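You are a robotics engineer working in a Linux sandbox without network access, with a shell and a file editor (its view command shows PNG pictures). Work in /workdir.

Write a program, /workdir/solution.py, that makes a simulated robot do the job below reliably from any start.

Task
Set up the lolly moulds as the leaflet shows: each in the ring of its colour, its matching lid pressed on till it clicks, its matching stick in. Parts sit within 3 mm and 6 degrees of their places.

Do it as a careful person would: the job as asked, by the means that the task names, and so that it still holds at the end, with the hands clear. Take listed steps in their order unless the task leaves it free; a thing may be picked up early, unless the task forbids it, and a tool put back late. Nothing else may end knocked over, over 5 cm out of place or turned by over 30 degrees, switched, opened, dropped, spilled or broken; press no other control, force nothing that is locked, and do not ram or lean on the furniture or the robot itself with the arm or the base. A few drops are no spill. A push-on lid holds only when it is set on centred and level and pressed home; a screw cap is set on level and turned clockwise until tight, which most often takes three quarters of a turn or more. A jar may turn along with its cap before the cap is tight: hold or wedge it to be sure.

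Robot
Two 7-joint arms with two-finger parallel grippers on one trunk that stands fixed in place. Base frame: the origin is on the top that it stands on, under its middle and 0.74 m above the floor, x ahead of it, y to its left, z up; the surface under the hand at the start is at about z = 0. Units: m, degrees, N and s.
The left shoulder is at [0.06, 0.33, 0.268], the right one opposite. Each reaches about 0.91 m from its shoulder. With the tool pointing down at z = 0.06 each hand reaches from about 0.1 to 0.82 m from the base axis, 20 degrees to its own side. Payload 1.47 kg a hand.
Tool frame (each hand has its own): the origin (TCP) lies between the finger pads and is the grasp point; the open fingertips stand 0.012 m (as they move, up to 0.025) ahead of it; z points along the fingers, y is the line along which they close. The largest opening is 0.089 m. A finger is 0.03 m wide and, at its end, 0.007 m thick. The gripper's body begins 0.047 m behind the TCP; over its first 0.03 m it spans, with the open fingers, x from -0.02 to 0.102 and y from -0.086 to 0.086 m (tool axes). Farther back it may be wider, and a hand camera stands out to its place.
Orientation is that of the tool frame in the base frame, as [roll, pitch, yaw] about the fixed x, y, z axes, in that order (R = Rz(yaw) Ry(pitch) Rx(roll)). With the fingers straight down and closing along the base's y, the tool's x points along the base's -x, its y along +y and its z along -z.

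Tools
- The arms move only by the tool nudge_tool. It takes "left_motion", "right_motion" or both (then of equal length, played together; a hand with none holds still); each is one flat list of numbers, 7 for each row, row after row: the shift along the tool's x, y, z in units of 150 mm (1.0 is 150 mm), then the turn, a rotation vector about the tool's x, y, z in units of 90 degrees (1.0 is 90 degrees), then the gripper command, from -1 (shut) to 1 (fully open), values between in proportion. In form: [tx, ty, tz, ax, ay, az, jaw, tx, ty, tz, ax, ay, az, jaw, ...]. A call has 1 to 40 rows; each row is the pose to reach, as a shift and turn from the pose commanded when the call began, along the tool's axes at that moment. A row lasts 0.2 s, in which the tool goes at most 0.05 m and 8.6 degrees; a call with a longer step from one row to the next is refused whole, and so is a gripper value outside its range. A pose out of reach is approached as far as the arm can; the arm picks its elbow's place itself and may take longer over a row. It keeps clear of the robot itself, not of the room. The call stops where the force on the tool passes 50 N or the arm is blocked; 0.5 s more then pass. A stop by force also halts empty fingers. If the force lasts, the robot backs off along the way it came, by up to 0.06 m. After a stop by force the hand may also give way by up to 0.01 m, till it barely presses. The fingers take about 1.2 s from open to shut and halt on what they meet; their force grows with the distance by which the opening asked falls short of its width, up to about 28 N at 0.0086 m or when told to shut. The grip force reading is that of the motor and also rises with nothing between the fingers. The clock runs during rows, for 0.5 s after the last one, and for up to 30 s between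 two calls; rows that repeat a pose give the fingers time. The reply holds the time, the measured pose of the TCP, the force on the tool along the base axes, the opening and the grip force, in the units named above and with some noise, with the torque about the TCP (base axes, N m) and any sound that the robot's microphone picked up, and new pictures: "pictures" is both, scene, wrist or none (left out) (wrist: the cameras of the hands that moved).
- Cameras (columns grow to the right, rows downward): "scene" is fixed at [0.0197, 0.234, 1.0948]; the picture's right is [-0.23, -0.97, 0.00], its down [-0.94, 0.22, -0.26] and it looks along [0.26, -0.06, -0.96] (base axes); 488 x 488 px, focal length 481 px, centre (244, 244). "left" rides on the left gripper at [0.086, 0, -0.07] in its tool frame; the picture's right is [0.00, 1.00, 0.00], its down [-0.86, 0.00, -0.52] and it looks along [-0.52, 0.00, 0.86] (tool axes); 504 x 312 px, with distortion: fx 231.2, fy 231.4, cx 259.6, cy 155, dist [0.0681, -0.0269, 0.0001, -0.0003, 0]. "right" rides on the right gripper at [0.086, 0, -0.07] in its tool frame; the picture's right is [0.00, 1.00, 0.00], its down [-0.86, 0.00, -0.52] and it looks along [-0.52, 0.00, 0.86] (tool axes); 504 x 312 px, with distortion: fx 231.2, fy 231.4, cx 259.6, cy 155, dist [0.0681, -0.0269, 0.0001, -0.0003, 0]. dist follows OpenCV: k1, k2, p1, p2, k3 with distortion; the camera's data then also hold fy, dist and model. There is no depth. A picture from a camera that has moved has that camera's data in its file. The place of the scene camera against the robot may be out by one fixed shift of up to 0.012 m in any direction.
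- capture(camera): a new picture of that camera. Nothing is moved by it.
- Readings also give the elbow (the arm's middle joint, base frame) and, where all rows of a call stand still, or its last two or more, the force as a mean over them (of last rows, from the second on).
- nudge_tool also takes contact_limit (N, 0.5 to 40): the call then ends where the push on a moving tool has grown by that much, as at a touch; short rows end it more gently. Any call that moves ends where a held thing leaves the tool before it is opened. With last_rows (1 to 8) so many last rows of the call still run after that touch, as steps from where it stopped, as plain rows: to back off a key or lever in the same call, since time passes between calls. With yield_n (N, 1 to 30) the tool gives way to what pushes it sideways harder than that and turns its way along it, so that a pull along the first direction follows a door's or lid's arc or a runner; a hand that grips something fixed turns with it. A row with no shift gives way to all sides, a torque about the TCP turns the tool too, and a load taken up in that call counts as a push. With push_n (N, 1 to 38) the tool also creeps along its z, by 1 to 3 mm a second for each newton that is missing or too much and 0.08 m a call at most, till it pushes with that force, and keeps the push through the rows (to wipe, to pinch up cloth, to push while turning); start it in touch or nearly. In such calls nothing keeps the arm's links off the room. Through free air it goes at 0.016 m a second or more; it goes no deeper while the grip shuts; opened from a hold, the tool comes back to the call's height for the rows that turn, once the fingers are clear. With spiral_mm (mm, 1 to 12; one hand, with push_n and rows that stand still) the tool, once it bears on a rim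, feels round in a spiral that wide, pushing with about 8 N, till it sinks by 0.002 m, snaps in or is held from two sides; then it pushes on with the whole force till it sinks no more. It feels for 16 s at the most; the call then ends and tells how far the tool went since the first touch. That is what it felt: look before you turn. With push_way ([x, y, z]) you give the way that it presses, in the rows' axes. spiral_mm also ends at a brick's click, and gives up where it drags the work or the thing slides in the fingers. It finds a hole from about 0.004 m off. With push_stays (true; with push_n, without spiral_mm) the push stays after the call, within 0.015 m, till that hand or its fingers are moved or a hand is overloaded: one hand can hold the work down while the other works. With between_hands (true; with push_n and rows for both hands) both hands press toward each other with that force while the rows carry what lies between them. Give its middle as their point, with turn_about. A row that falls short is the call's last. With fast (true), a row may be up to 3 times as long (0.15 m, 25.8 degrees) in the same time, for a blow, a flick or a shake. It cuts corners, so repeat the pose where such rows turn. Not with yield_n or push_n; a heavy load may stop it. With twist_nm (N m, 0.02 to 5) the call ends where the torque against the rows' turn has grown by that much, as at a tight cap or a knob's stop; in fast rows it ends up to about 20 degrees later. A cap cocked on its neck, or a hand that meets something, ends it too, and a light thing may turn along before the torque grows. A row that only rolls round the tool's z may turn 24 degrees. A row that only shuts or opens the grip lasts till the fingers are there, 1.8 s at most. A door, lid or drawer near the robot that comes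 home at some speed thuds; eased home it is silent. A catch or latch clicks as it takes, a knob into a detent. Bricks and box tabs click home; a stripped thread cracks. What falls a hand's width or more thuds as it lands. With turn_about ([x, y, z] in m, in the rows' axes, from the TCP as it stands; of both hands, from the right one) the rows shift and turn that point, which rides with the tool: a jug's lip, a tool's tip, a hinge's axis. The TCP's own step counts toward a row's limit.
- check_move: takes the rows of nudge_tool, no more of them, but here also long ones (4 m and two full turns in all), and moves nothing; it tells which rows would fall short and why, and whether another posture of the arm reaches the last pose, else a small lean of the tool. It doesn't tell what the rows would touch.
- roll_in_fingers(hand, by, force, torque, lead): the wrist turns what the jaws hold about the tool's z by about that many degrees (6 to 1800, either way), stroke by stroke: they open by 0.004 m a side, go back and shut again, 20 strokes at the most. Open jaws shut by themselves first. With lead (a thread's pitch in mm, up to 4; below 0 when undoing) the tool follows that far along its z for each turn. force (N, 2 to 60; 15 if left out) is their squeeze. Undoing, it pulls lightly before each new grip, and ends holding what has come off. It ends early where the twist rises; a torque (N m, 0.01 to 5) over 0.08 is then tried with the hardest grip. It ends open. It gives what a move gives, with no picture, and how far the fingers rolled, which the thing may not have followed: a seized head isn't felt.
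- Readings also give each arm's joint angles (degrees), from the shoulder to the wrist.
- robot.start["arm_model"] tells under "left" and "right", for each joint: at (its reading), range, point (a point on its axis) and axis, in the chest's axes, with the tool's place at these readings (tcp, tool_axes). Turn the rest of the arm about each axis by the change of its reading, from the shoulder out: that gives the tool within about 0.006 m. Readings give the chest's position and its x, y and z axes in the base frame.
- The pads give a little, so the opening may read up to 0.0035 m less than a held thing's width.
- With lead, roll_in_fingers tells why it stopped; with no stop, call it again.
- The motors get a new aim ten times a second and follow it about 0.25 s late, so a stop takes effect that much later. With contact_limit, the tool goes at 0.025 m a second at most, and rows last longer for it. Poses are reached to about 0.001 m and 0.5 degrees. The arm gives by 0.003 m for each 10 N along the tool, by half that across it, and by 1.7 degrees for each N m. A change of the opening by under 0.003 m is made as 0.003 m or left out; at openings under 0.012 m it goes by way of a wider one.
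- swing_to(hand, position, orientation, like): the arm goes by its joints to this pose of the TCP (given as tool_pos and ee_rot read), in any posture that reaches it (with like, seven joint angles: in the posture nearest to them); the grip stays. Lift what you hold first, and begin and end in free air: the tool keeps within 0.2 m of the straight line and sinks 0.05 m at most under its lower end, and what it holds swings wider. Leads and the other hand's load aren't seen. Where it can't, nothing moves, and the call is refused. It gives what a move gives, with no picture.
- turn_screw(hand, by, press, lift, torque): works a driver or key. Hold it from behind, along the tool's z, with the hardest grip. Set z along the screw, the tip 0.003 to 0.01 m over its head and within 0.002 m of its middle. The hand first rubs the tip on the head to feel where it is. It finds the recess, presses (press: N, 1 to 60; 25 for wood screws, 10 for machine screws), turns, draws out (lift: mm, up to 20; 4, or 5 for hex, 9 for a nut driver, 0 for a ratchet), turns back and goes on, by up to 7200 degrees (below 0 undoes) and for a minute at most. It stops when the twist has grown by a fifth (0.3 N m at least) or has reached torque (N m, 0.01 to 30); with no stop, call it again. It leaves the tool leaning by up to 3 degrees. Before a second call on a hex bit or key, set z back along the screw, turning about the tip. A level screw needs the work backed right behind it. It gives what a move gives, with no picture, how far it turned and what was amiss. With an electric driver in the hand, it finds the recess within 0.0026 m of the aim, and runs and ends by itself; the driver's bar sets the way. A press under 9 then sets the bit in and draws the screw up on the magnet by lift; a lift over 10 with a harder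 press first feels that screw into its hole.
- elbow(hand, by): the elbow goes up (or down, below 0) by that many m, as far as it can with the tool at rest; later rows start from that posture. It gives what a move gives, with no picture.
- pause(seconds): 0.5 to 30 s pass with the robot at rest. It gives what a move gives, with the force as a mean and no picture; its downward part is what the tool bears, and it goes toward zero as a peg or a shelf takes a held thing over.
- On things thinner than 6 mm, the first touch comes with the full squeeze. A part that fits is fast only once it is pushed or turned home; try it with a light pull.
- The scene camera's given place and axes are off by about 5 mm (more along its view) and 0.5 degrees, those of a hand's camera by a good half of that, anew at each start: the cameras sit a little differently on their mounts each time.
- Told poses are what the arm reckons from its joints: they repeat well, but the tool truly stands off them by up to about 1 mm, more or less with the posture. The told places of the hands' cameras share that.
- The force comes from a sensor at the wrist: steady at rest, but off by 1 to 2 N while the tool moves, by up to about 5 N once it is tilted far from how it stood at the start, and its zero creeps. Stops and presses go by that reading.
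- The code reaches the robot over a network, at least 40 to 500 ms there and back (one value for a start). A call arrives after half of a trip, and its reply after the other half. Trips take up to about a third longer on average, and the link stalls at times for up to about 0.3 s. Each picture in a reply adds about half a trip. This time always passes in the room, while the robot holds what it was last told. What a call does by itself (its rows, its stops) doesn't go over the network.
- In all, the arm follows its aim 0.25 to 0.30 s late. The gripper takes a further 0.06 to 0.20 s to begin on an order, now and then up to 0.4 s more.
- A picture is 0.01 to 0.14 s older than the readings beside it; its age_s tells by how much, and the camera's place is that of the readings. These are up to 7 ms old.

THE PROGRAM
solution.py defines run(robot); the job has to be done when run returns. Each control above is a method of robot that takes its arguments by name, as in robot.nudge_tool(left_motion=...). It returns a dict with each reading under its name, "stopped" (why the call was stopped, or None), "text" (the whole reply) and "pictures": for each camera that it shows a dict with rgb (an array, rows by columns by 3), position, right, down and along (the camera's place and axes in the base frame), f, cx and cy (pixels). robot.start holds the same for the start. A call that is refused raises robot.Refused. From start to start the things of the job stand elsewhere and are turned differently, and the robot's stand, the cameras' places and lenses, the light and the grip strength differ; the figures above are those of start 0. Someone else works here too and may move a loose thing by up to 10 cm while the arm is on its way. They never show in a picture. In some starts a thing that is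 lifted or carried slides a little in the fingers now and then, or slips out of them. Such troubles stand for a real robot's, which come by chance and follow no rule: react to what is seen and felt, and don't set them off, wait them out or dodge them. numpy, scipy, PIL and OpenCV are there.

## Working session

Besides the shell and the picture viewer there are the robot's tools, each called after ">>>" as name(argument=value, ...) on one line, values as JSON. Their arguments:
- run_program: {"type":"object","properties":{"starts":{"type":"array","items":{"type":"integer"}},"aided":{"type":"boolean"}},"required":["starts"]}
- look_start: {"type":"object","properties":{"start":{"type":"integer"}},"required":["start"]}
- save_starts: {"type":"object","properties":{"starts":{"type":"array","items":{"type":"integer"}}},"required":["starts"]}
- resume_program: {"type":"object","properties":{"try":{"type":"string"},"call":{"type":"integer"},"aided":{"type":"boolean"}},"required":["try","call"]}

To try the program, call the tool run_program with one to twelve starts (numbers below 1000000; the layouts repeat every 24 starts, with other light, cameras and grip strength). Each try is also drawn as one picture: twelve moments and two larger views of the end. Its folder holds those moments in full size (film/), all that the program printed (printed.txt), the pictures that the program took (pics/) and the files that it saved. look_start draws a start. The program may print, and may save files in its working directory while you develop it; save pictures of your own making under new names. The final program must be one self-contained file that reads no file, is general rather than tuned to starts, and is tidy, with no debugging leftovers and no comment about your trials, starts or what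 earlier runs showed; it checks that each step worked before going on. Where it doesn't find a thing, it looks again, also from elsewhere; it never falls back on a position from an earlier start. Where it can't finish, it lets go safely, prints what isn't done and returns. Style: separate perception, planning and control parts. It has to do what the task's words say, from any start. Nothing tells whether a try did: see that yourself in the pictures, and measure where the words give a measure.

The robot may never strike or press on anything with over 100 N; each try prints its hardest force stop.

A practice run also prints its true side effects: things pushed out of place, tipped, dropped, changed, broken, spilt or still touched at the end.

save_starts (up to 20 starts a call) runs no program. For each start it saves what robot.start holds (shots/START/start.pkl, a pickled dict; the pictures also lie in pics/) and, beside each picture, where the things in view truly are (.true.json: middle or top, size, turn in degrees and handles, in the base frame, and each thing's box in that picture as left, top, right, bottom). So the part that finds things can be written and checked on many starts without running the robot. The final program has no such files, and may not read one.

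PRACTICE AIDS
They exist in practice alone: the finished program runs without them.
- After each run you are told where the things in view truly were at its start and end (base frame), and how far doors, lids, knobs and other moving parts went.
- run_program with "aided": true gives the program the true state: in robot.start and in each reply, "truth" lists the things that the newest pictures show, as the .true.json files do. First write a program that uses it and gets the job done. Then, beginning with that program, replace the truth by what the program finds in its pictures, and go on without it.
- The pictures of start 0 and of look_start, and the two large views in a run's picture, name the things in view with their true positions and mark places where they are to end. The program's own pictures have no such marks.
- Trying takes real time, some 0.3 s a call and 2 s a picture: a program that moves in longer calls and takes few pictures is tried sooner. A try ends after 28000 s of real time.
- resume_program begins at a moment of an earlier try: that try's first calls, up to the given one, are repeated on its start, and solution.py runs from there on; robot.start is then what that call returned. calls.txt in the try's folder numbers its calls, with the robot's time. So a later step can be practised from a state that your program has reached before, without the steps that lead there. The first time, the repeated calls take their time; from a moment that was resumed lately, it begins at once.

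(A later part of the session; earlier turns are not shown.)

>>> run_program(starts=[0,1], aided=true)

```text
start 0: the program ran to its end; ended at 509 s after 298 calls; force stops 0; side effects: none; picture: runs/012_start0/film.png
truly, at the start (base frame, m): lolly stand middle [0.26, 0.19, 0.021], turned -90.0 degrees; red lolly mould middle [0.416, 0.27, 0.038], turned 172.0 degrees; red lolly stick middle [0.395, -0.019, 0.064], turned -90.0 degrees; orange lolly mould middle [0.458, 0.464, 0.038], turned 90.0 degrees; orange lolly stick middle [0.395, 0.095, 0.064], turned -90.0 degrees; yellow lolly mould middle [0.182, 0.42, 0.038], turned 169.0 degrees; yellow lolly stick middle [0.395, -0.057, 0.064], turned -90.0 degrees; green lolly mould middle [0.469, 0.146, 0.038], turned 57.0 degrees; green lolly stick middle [0.395, -0.095, 0.064], turned -90.0 degrees; blue lolly mould middle [0.264, 0.354, 0.038], turned 23.0 degrees; blue lolly stick middle [0.395, 0.057, 0.064], turned -90.0 degrees; purple lolly mould middle [0.474, 0.35, 0.038], turned 179.0 degrees; purple lolly stick middle [0.395, 0.019, 0.064], turned -90.0 degrees; red mould lid middle [0.263, -0.275, 0.012], turned 49.0 degrees; orange mould lid middle [0.486, 0.018, 0.012], turned 37.0 degrees; yellow mould lid middle [0.151, -0.001, 0.012], turned 118.0 degrees
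truly, at the end (base frame, m): lolly stand middle [0.26, 0.19, 0.021], turned -90.0 degrees; red lolly mould middle [0.294, 0.257, 0.044], turned -160.0 degrees; red lolly stick middle [0.295, 0.257, 0.079], turned -45.0 degrees; orange lolly mould middle [0.294, 0.19, 0.044], turned 30.0 degrees; orange lolly stick middle [0.295, 0.189, 0.079], turned -104.0 degrees; yellow lolly mould middle [0.295, 0.122, 0.044], turned 92.0 degrees; yellow lolly stick middle [0.295, 0.121, 0.079], turned -90.0 degrees; green lolly mould middle [0.226, 0.258, 0.044], turned 89.0 degrees; green lolly stick middle [0.227, 0.259, 0.079], turned -31.0 degrees; blue lolly mould middle [0.227, 0.19, 0.044], turned 7.0 degrees; blue lolly stick middle [0.227, 0.189, 0.079], turned -104.0 degrees; purple lolly mould middle [0.227, 0.121, 0.044], turned 146.0 degrees; purple lolly stick middle [0.227, 0.121, 0.079], turned -90.0 degrees; red mould lid middle [0.294, 0.257, 0.083], turned 122.0 degrees; orange mould lid middle [0.294, 0.19, 0.083], turned 81.0 degrees; yellow mould lid middle [0.295, 0.122, 0.083], turned 87.0 degrees
swing failed right [ 70.   0. -60.  60.   0. 120.   0.] [ 25.  -0. -15.  60.  -0. 120.  -0.]
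swing failed right [ 70.   0. -60.  60.   0. 120.   0.] [ 25.  -0. -15.  60.  -0. 120.  -0.]
special ('mould', 'yellow') [ 0.181  0.421 -0.   ] left 1 0 True
REFUSED swing_to it found no way there; nothing moved
swing failed left [-48.  11.  98. 119. 168. -63.  41.] [ 10. -40. -25. 149. 163. -70.  86.]
blue lid: a move fell short
orange lid: a move fell short
green lid: a move fell short
yellow lid: a move fell short
purple lid: a move fell short
swing failed right [ 70.   0. -60.  60.   0. 120.   0.] [ 24.   0. -15.  60.   0. 120.   0.]
red lid: a move fell short
swing failed right [ 70.   0. -60.  60.   0. 120.   0.] [ 24.   0. -15.  60.   0. 120.  -0.]
swing failed right [ 70.   0. -60.  60.   0. 120.   0.] [ 24.   0. -15.  60.   0. 120.  -0.]
swing failed right [ 70.   0. -60.  60.   0. 120.   0.] [ 24.   0. -15.  60.   0. 120.  -0.]
swing failed right [ 70.   0. -60.  60.   0. 120.   0.] [ 24.   0. -15.  60.   0. 120.  -0.]
swing failed right [ 70.   0. -60.  60.   0. 120.   0.] [ 24.   0. -15.  60.   0. 120.  -0.]
All six moulds are set up.

start 1: the program ran to its end; ended at 559 s after 293 calls; force stops 0; side effects: none; picture: runs/012_start1/film.png
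truly, at the start (base frame, m): lolly stand middle [0.176, -0.013, 0.021], turned -4.0 degrees; red lolly mould middle [0.304, 0.217, 0.038], turned -164.0 degrees; red lolly stick middle [0.395, -0.219, 0.064], turned -90.0 degrees; orange lolly mould middle [0.215, 0.121, 0.038], turned -86.0 degrees; orange lolly stick middle [0.395, -0.105, 0.064], turned -90.0 degrees; yellow lolly mould middle [0.302, 0.349, 0.038], turned 107.0 degrees; yellow lolly stick middle [0.395, -0.257, 0.064], turned -90.0 degrees; green lolly mould middle [0.455, 0.141, 0.038], turned -152.0 degrees; green lolly stick middle [0.395, -0.295, 0.064], turned -90.0 degrees; blue lolly mould middle [0.399, 0.313, 0.038], turned -153.0 degrees; blue lolly stick middle [0.395, -0.143, 0.064], turned -90.0 degrees; purple lolly mould middle [0.179, 0.233, 0.038], turned 33.0 degrees; purple lolly stick middle [0.395, -0.181, 0.064], turned -90.0 degrees; red mould lid middle [0.481, -0.135, 0.012], turned 147.0 degrees; orange mould lid middle [0.574, -0.144, 0.012], turned -39.0 degrees; yellow mould lid middle [0.368, 0.112, 0.012], turned -173.0 degrees
truly, at the end (base frame, m): lolly stand middle [0.176, -0.013, 0.021], turned -4.0 degrees; red lolly mould middle [0.11, 0.025, 0.044], turned -106.0 degrees; red lolly stick middle [0.111, 0.025, 0.079], turned 0.0 degrees; orange lolly mould middle [0.178, 0.021, 0.044], turned -147.0 degrees; orange lolly stick middle [0.179, 0.021, 0.079], turned -60.0 degrees; yellow lolly mould middle [0.246, 0.017, 0.044], turned 146.0 degrees; yellow lolly stick middle [0.246, 0.016, 0.079], turned 0.0 degrees; green lolly mould middle [0.106, -0.042, 0.044], turned 88.0 degrees; green lolly stick middle [0.106, -0.041, 0.079], turned 150.0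 degrees; blue lolly mould middle [0.174, -0.046, 0.044], turned 161.0 degrees; blue lolly stick middle [0.174, -0.046, 0.079], turned -1.0 degrees; purple lolly mould middle [0.242, -0.051, 0.044], turned 3.0 degrees; purple lolly stick middle [0.242, -0.05, 0.079], turned -30.0 degrees; red mould lid middle [0.11, 0.025, 0.083], turned 101.0 degrees; orange mould lid middle [0.178, 0.021, 0.083], turned -83.0 degrees; yellow mould lid middle [0.246, 0.017, 0.083], turned -144.0 degrees
swing failed right [ 70.   0. -60.  60.   0. 120.   0.] [ 36.   0. -26.  60.  -0. 120.   0.]
swing failed right [ 70.   0. -60.  60.   0. 120.   0.] [ 36.   0. -26.  60.  -0. 120.   0.]
yellow lid: a move fell short
red lid: a move fell short
orange lid: a move fell short
green lid: a move fell short
blue lid: a move fell short
swing failed right [  3.  -0.  -0. 124.  -0.  56. -12.] [ 49.  -0. -46. 124.  -0.  56. -12.]
swing failed right [  7.  -0.  -4. 124.  -0.  56.  33.] [ 47.  -0. -44. 124.  -0.  56.  33.]
swing failed right [  0.  -0.   3. 124.   0.  56. -57.] [ 44.  -0. -41. 125.  -0.  55. -57.]
swing failed right [  0.  -0.   3. 124.   0.  56.  63.] [ 40.   0. -37. 124.  -0.  56.  63.]
swing failed right [ 10.  -0.  -7. 124.  -0.  56.  78.] [ 40.   0. -36. 124.  -0.  56.  78.]
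swing failed right [  10.   -0.   -7.  124.   -0.   56. -102.] [  35.   -0.  -32.  125.   -0.   55. -102.]
purple lid: no clear way for the arm
swing failed right [  7.  -0.  -4. 124.  -0.  56. -87.] [ 34.  -0. -31. 124.  -0.  56. -87.]
purple lid: a move fell short
All six moulds are set up.
```

```bash
cd /workdir && wc -l src/*.py && cat build.sh && cat src/10_model.py
```

```text
  368 src/10_model.py
  460 src/20_perception.py
  300 src/30_planning.py
  101 src/40_control.py
  289 src/50_job.py
 1518 total
#!/bin/bash
cd /workdir
cat src/[0-9]*.py > dev/core.py
if [ "$1" = final ]; then grep -v '# DEV$' dev/core.py > solution.py; else cat dev/core.py dev/rec_tail.py > solution.py; fi
python3 -m py_compile solution.py
"""Sets up the lolly mould set: moulds into their rings, lids pressed on, sticks in.

The file has five parts: the model of the things and the robot, perception, planning, control,
and the job that ties them together. Lengths are in m; angles are in radians unless named degrees.
"""
import heapq
from collections import namedtuple
from dataclasses import dataclass, field

import cv2
import numpy as np
from scipy.spatial.transform import Rotation

# ======================================================================================
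# Model: the things, the room and the robot
# ======================================================================================

UP = np.array([0.0, 0.0, 1.0])
HANDS = ("left", "right")
HUES = {"red": 2, "orange": 25, "yellow": 48, "green": 130, "blue": 215, "purple": 275}
COLOURS = tuple(HUES)

# A shape is a solid of revolution: convex pieces, each a list of (height over the foot, radius).
Shape = namedtuple("Shape", "name pieces")
MOULD = Shape("mould", (((0.0, 0.015), (0.075, 0.021)),))
LID = Shape("lid", (((0.0, 0.024), (0.014, 0.024)), ((0.014, 0.008), (0.024, 0.008))))
STICK = Shape("stick", (((0.0, 0.001), (0.005, 0.003), (0.066, 0.003)),
                        ((0.066, 0.010), (0.069, 0.010)),
                        ((0.069, 0.0065), (0.096, 0.0065), (0.099, 0.004))))
MOULD_TOP = Shape("mould", (((0.035, 0.0178), (0.075, 0.021)),))
STICK_HEAD = Shape("stick", STICK.pieces[1:])
RING = Shape("ring", (((0.0, 0.029),),))
WHOLE = {"mould": MOULD, "lid": LID, "stick": STICK}
SHOWN_AT_FIRST = {"ring": RING, "stick": STICK_HEAD, "mould": MOULD, "lid": LID}
SHOWN_SEATED = {"mould": MOULD_TOP, "lid": LID, "stick": STICK_HEAD}
SEATED_ON = {"mould": "ring", "lid": "mould", "stick": "lid"}

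RING_HOLE = 0.021
RING_PITCH = 0.068
STAND_SIZE = np.array([0.212, 0.144, 0.041])
HOLDER_SIZE = np.array([0.244, 0.060, 0.080])
HOLDER_RAIL = 0.034
LEAFLET_WIDTH = 0.42
LEAFLET_HEIGHT = 0.265
LEAFLET_LEAN = 0.5
REST_HEIGHT = {"mould": 0.0, "lid": 0.0, "stick": 0.014, "ring": STAND_SIZE[2]}
SEAT_HEIGHT = {"mould": 0.006, "lid": 0.071, "stick": 0.029}
MOUTH_HEIGHT = {"mould": 0.041, "lid": 0.081, "stick": 0.095}

UPPER_ARM = np.array([0.0525, 0.0, 0.293])
FOREARM = np.array([-0.0775, 0.0, 0.3426])
WRIST = np.array([-0.076, 0.0, 0.2468])
TOOL_AT_ZERO = np.diag([-1.0, -1.0, 1.0])
FULL_OPENING = 0.089

# Capsules (link, end, end, radius) of the right arm at zero angles, from its shoulder.
LINK_CAPSULES = (
    (0, (0, 0, -0.25), (0, 0, -0.05), 0.048), (1, (0, 0, 0), (0, 0.05, 0), 0.052),
    (2, (0, 0.082, 0), (0, 0.082, 0.11), 0.050), (2, (0, 0.04, 0.12), (0, 0, 0.12), 0.050),
    (2, (0, 0, 0.16), (0, 0, 0.20), 0.048), (3, (0.015, 0.012, 0.24), (0.0525, 0.012, 0.293), 0.048),
    (4, (0.0525, -0.03, 0.293), (0.0525, -0.076, 0.293), 0.049),
    (4, (0.015, -0.076, 0.335), (-0.025, -0.076, 0.38), 0.047),
    (4, (-0.025, -0.04, 0.385), (-0.025, 0, 0.39), 0.045), (4, (-0.025, 0, 0.44), (-0.025, 0, 0.49), 0.043),
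    (5, (-0.025, -0.025, 0.53), (-0.025, -0.06, 0.57), 0.038),
    (5, (-0.025, -0.06, 0.60), (-0.025, -0.06, 0.636), 0.038),
    (6, (-0.025, 0, 0.636), (-0.101, 0, 0.636), 0.044), (6, (-0.101, 0, 0.67), (-0.101, 0, 0.71), 0.042))
MAST_CAPSULES = (((0, 0, 0.02), (0, 0, 0.05), 0.052), ((0, 0, 0.11), (-0.25, 0, 0.85), 0.022))


def log(*words):  # DEV
    pass  # DEV
def other(hand):
    return HANDS[1 - HANDS.index(hand)]


def unit(vector):
    return vector / np.linalg.norm(vector, axis=-1, keepdims=True)


def turn(vector):
    """The rotation matrix of a rotation vector."""
    return Rotation.from_rotvec(vector).as_matrix()


def about(axis, angles):
    """Rotation matrices about the y axis (1) or the z axis (2) for an array of angles."""
    angles = np.asarray(angles, float)
    i, j = (axis + 1) % 3, (axis + 2) % 3
    matrices = np.zeros(angles.shape + (3, 3))
    matrices[..., axis, axis] = 1
    matrices[..., i, i] = matrices[..., j, j] = np.cos(angles)
    matrices[..., j, i] = np.sin(angles)
    matrices[..., i, j] = -np.sin(angles)
    return matrices


def shortest_turn(start, end):
    """The least rotation that takes one unit vector to another."""
    cross = np.cross(start, end)
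    sine = np.linalg.norm(cross)
    if sine < 1e-9:
        return np.eye(3) if start @ end > 0 else turn(np.pi * unit(np.cross(start, [0.6, 0.8, 0.1])))
    return turn(cross / sine * np.arctan2(sine, start @ end))


def angle_between(a, b):
    return float(np.arccos(np.clip(a @ b, -1, 1)))


def beads(start, end, spacing):
    """Points from start to end, at most the spacing apart."""
    start, end = np.array(start, float), np.array(end, float)
    return np.linspace(start, end, int(np.ceil(np.linalg.norm(end - start) / spacing)) + 1)


def fingertip_reach(opening):
    """How far the fingertips stand ahead of the TCP: the fingers swing on 55 mm links."""
    return np.sqrt(0.055 ** 2 - (opening / 2 - 0.009) ** 2) - 0.0297


@dataclass
class Pose:
    position: np.ndarray
    axes: np.ndarray

    def shifted(self, shift):
        return Pose(self.position + shift, self.axes)

    def inverse(self):
        return Pose(-self.axes.T @ self.position, self.axes.T)


@dataclass
class Body:
    """A round coloured thing: the middle of its foot and the way of its axis."""
    shape: Shape
    colour: str
    foot: np.ndarray
    axis: np.ndarray = field(default_factory=UP.copy)

    @property
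    def name(self):
        return self.shape.name

    @property
    def key(self):
        return self.name, self.colour

    @property
    def height(self):
        return self.shape.pieces[-1][-1][0]

    @property
    def middle(self):
        return self.at((self.shape.pieces[0][0][0] + self.height) / 2)

    def at(self, height):
        return self.foot + height * self.axis

    def carried(self, pose):
        """The body as seen from outside a frame with that pose."""
        return Body(self.shape, self.colour, pose.position + pose.axes @ self.foot, pose.axes @ self.axis)

    def placed(self, foot, axis=UP):
        return Body(self.shape, self.colour, np.array(foot, float), np.array(axis, float))

    def shown_as(self, shape):
        return Body(shape, self.colour, self.foot, self.axis)

    def rims(self, count=40):
        """Points on the circles that bound each convex piece."""
        angles = np.linspace(0, 2 * np.pi, count, endpoint=False)
        circle = np.column_stack([np.cos(angles), np.sin(angles)]) @ shortest_turn(UP, self.axis)[:, :2].T
        return [np.vstack([self.at(height) + radius * circle for height, radius in piece])
                for piece in self.shape.pieces]

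    def spheres(self):
        """Small spheres (x, y, z, radius) that cover the body's surface."""
        points = [beads(a, b, 0.015) for rim in self.rims(8) for a, b in zip(rim[:8], rim[-8:])]
        return np.column_stack([np.vstack(points), np.full(sum(map(len, points)), 0.002)])


Box = namedtuple("Box", "frame half")


def box_distance(points, box):
    outside = np.abs((points - box.frame.position) @ box.frame.axes) - box.half
    return np.linalg.norm(np.maximum(outside, 0), axis=-1) + np.minimum(outside.max(-1), 0)


def row_frame(points):
    """The middle of some points on the table, and axes with x along their longest way."""
    points = np.array(points)[:, :2]
    way = np.linalg.svd(points - points.mean(0))[2][0]
    return Pose(np.append(points.mean(0), 0.0), about(2, np.arctan2(way[1], way[0])))


class World:
    """What is known of the room. Until they are measured, wall and leaflet are taken to be close."""

    def __init__(self):
        self.bodies = {}
        self.seated = set()
        self.slots = {}
        self.wall = -0.46
        self.leaflet = Pose(np.array([0.45, 0.0, 0.0]), np.eye(3))
        self.leaflet_width = 2.0

    def put(self, *bodies):
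        self.bodies.update((body.key, body) for body in bodies)

    def rings(self):
        return [body for body in self.bodies.values() if body.shape is RING]

    def stand(self):
        """The rings and all that sits in them."""
        return self.rings() + [self.bodies[key] for key in self.seated]

    def loose(self):
        return [body for key, body in self.bodies.items() if body.shape is not RING and key not in self.seated]

    def missing(self):
        return [(name, colour) for name in SHOWN_AT_FIRST for colour in COLOURS if (name, colour) not in self.bodies]

    def seat(self, part):
        """The part where it belongs: in its ring, or on the part of the step before."""
        base = self.bodies[SEATED_ON[part.name], part.colour]
        return part.placed(np.append(base.foot[:2], SEAT_HEIGHT[part.name]))

    def furniture(self):
        """The stand and the stick holder, as boxes that are mirrored in the table."""
        boxes = []
        if self.rings():
            boxes.append(Box(row_frame([ring.foot for ring in self.rings()]), STAND_SIZE * [0.5, 0.5, 1]))
        if len(self.slots) > 1:
            frame = row_frame(list(self.slots.values()))
            boxes.append(Box(frame, np.array([HOLDER_SIZE[0] / 2, HOLDER_RAIL / 2, HOLDER_SIZE[2]])))
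            boxes.append(Box(frame, np.array([HOLDER_SIZE[0] / 2, HOLDER_SIZE[1] / 2, 0.012])))
        return boxes

    def leaflet_distance(self, points):
        x, y, z = np.moveaxis((points - self.leaflet.position) @ self.leaflet.axes, -1, 0)
        return np.max([(LEAFLET_LEAN * z - x) / np.hypot(1, LEAFLET_LEAN), np.abs(y) - self.leaflet_width / 2,
                       z - LEAFLET_HEIGHT], 0)


def hand_spheres(opening):
    """Spheres (x, y, z, radius) in the tool frame that cover the gripper and its camera."""
    tip, half = fingertip_reach(opening), opening / 2
    side = [(x, half + 0.004 + back / 12, tip - 0.004 - back, 0.0045 + back / 12)
            for x in (-0.011, 0, 0.011) for back in (0, 0.012, 0.024)]
    side += [(x, half + out, tip - back, 0.012)
             for x in (-0.007, 0.007) for out, back in ((0.011, 0.045), (0.027, 0.062))]
    side += [(0, half / 2 + 0.033, -0.062, 0.018), (0, 0.04, -0.09, 0.022),
             (0, 0.018, -0.077, 0.030), (0, 0.014, -0.11, 0.039)]
    middle = [(0, 0, -0.15, 0.042), (0.086, 0, -0.073, 0.025), (0.058, 0, -0.1, 0.015), (-0.04, 0, -0.165, 0.013)]
    return np.vstack([side, np.array(side) * [1, -1, 1, 1], middle])


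class Arm:
    """The kinematics of one arm, for arrays of postures. The left arm mirrors the right one."""

    def __init__(self, hand, model, chest):
        self.side = 1.0 if hand == "right" else -1.0
        self.signs = np.array([self.side, 1] * 3 + [self.side])
        self.shoulder = np.array(chest) + model["point"][0]
        self.low, self.high = np.radians(model["range"]).T
        spheres = [(link, *point * [1, self.side, 1], radius)
                   for link, a, b, radius in LINK_CAPSULES for point in beads(a, b, 0.045)]
        self.links = np.array([sphere[0] for sphere in spheres])
        self.centres = np.array([sphere[1:4] for sphere in spheres])
        self.radii = np.array([sphere[4] for sphere in spheres])
        wrist = UPPER_ARM + FOREARM
        self.pivots = np.array([[0, 0, 0]] * 3 + [UPPER_ARM, wrist, wrist, wrist + WRIST])

    def frames(self, postures):
        """Each link's rotation and shift from its place at zero angles."""
        axes = [np.tile(np.eye(3), (len(postures), 1, 1))]
        shifts = [np.tile(self.shoulder, (len(postures), 1))]
        for joint, pivot in enumerate(self.pivots):
            axes.append(axes[-1] @ about(1 if joint % 2 else 2, postures[:, joint] * self.signs[joint]))
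            shifts.append(shifts[-1] + (axes[-2] - axes[-1]) @ pivot)
        return np.stack(axes, 1), np.stack(shifts, 1)

    def tools(self, postures):
        axes, shifts = self.frames(postures)
        return axes[:, 7] @ self.pivots[6] + shifts[:, 7], axes[:, 7] @ TOOL_AT_ZERO

    def tool(self, posture):
        positions, axes = self.tools(posture[None])
        return Pose(positions[0], axes[0])

    def link_centres(self, postures):
        axes, shifts = self.frames(postures)
        return np.einsum("nsij,sj->nsi", axes[:, self.links], self.centres) + shifts[:, self.links]

    def spheres(self, posture, opening):
        """Spheres (x, y, z, radius) that cover the arm and its hand."""
        tool, hand = self.tool(posture), hand_spheres(opening)
        hand[:, :3] = tool.position + hand[:, :3] @ tool.axes.T
        return np.vstack([np.column_stack([self.link_centres(posture[None])[0], self.radii]), hand])

    def alike(self, one, another):
        """Whether two postures put the links and the tool at nearly the same places."""
        pair = np.array([one, another])
        positions, axes = self.tools(pair)
        return (np.linalg.norm(np.subtract(*self.link_centres(pair)), axis=1).max() < 0.035
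                and np.linalg.norm(np.subtract(*positions)) < 0.005 and np.abs(np.subtract(*axes)).max() < 0.03)

    def room_in_joints(self, postures):
        return np.minimum(postures - self.low, self.high - postures).min(-1)

    def solutions(self, positions, axes):
        """Postures within the joint ranges for some tool poses, and the pose that each belongs to.

        With the last joint fixed, the wrist's middle is known and the rest follows in closed form.
        """
        last = np.radians(np.arange(-168, 169, 4.0))
        owner = np.repeat(np.arange(len(positions)), len(last))
        q7 = np.tile(last, len(positions))
        hand = axes[owner] @ TOOL_AT_ZERO @ about(2, -q7)
        wrist = positions[owner] - hand @ WRIST - self.shoulder
        upper, fore = np.linalg.norm(UPPER_ARM), np.linalg.norm(FOREARM)
        bend = ((wrist ** 2).sum(1) - upper ** 2 - fore ** 2) / (2 * upper * fore)
        q4 = np.arccos(np.clip(bend, -1, 1)) + angle_between(UPPER_ARM / upper, FOREARM / fore)
        from_forearm = about(1, -q4) @ UPPER_ARM + FOREARM
        from_hand = np.einsum("nji,nj->ni", hand, wrist)
        lean = from_forearm[:, 2] / np.hypot(from_hand[:, 0], from_hand[:, 2])
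        exists = (np.abs(bend) < 0.985) & (np.abs(lean) < 1)
        postures = []
        for flip in (1, -1):
            q6 = flip * np.arccos(np.clip(lean, -1, 1)) - np.arctan2(from_hand[:, 0], from_hand[:, 2])
            seen = np.einsum("nij,nj->ni", about(1, q6), from_hand)
            q5 = np.arctan2(0, from_forearm[:, 0]) - np.arctan2(seen[:, 1], seen[:, 0])
            top = hand @ about(1, -q6) @ about(2, -q5) @ about(1, -q4)
            for back in (1, -1):
                q1 = np.arctan2(back * top[:, 1, 2], back * top[:, 0, 2])
                q2 = back * np.arccos(np.clip(top[:, 2, 2], -1, 1))
                q3 = np.arctan2(back * top[:, 2, 1], -back * top[:, 2, 0])
                postures.append(np.column_stack([q1, q2, q3, q4, q5, q6, q7]))
        postures = np.vstack(postures) * self.signs
        postures = (postures - self.low) % (2 * np.pi) + self.low
        good = np.tile(exists, 4) & (self.room_in_joints(postures) > np.radians(4))
        return postures[good], np.tile(owner, 4)[good]

    def follow(self, postures, positions, axes, rounds=3):
        """The postures that the least joint motion leads to near tool poses, and how far they miss."""
        for _ in range(rounds):
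            links, shifts = self.frames(postures)
            pivots = np.einsum("njab,jb->nja", links[:, 1:], self.pivots) + shifts[:, 1:]
            ways = np.stack([links[:, j + 1, :, 1 if j % 2 else 2] * self.signs[j] for j in range(7)], 1)
            jacobian = np.concatenate([np.cross(ways, pivots[:, 6:] - pivots), ways], 2)
            off = Rotation.from_matrix(axes @ (links[:, 7] @ TOOL_AT_ZERO).transpose(0, 2, 1)).as_rotvec()
            error = np.hstack([positions - pivots[:, 6], off])
            normal = jacobian.transpose(0, 2, 1) @ jacobian + 1e-5 * np.eye(6)
            step = (jacobian @ np.linalg.solve(normal, error[..., None]))[..., 0]
            postures = postures + step / np.maximum(1, np.abs(step).max(1, keepdims=True) / 0.4)
        return postures, np.linalg.norm(self.tools(postures)[0] - positions, axis=1)


def wrist_family(postures):
    """0 for a wrist that is bent the usual way, else 1 or -1 by the way that the forearm is rolled over."""
    return np.where(postures[..., 5] > np.radians(-15), 0, np.sign(postures[..., 4]))


MAST = np.array([(*point, radius) for a, b, radius in MAST_CAPSULES for point in beads(a, b, 0.025)])
MAST_PLATE = Box(Pose(np.array([-0.025, 0.0, 0.104]), np.eye(3)), np.array([0.098, 0.026, 0.011]))
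```

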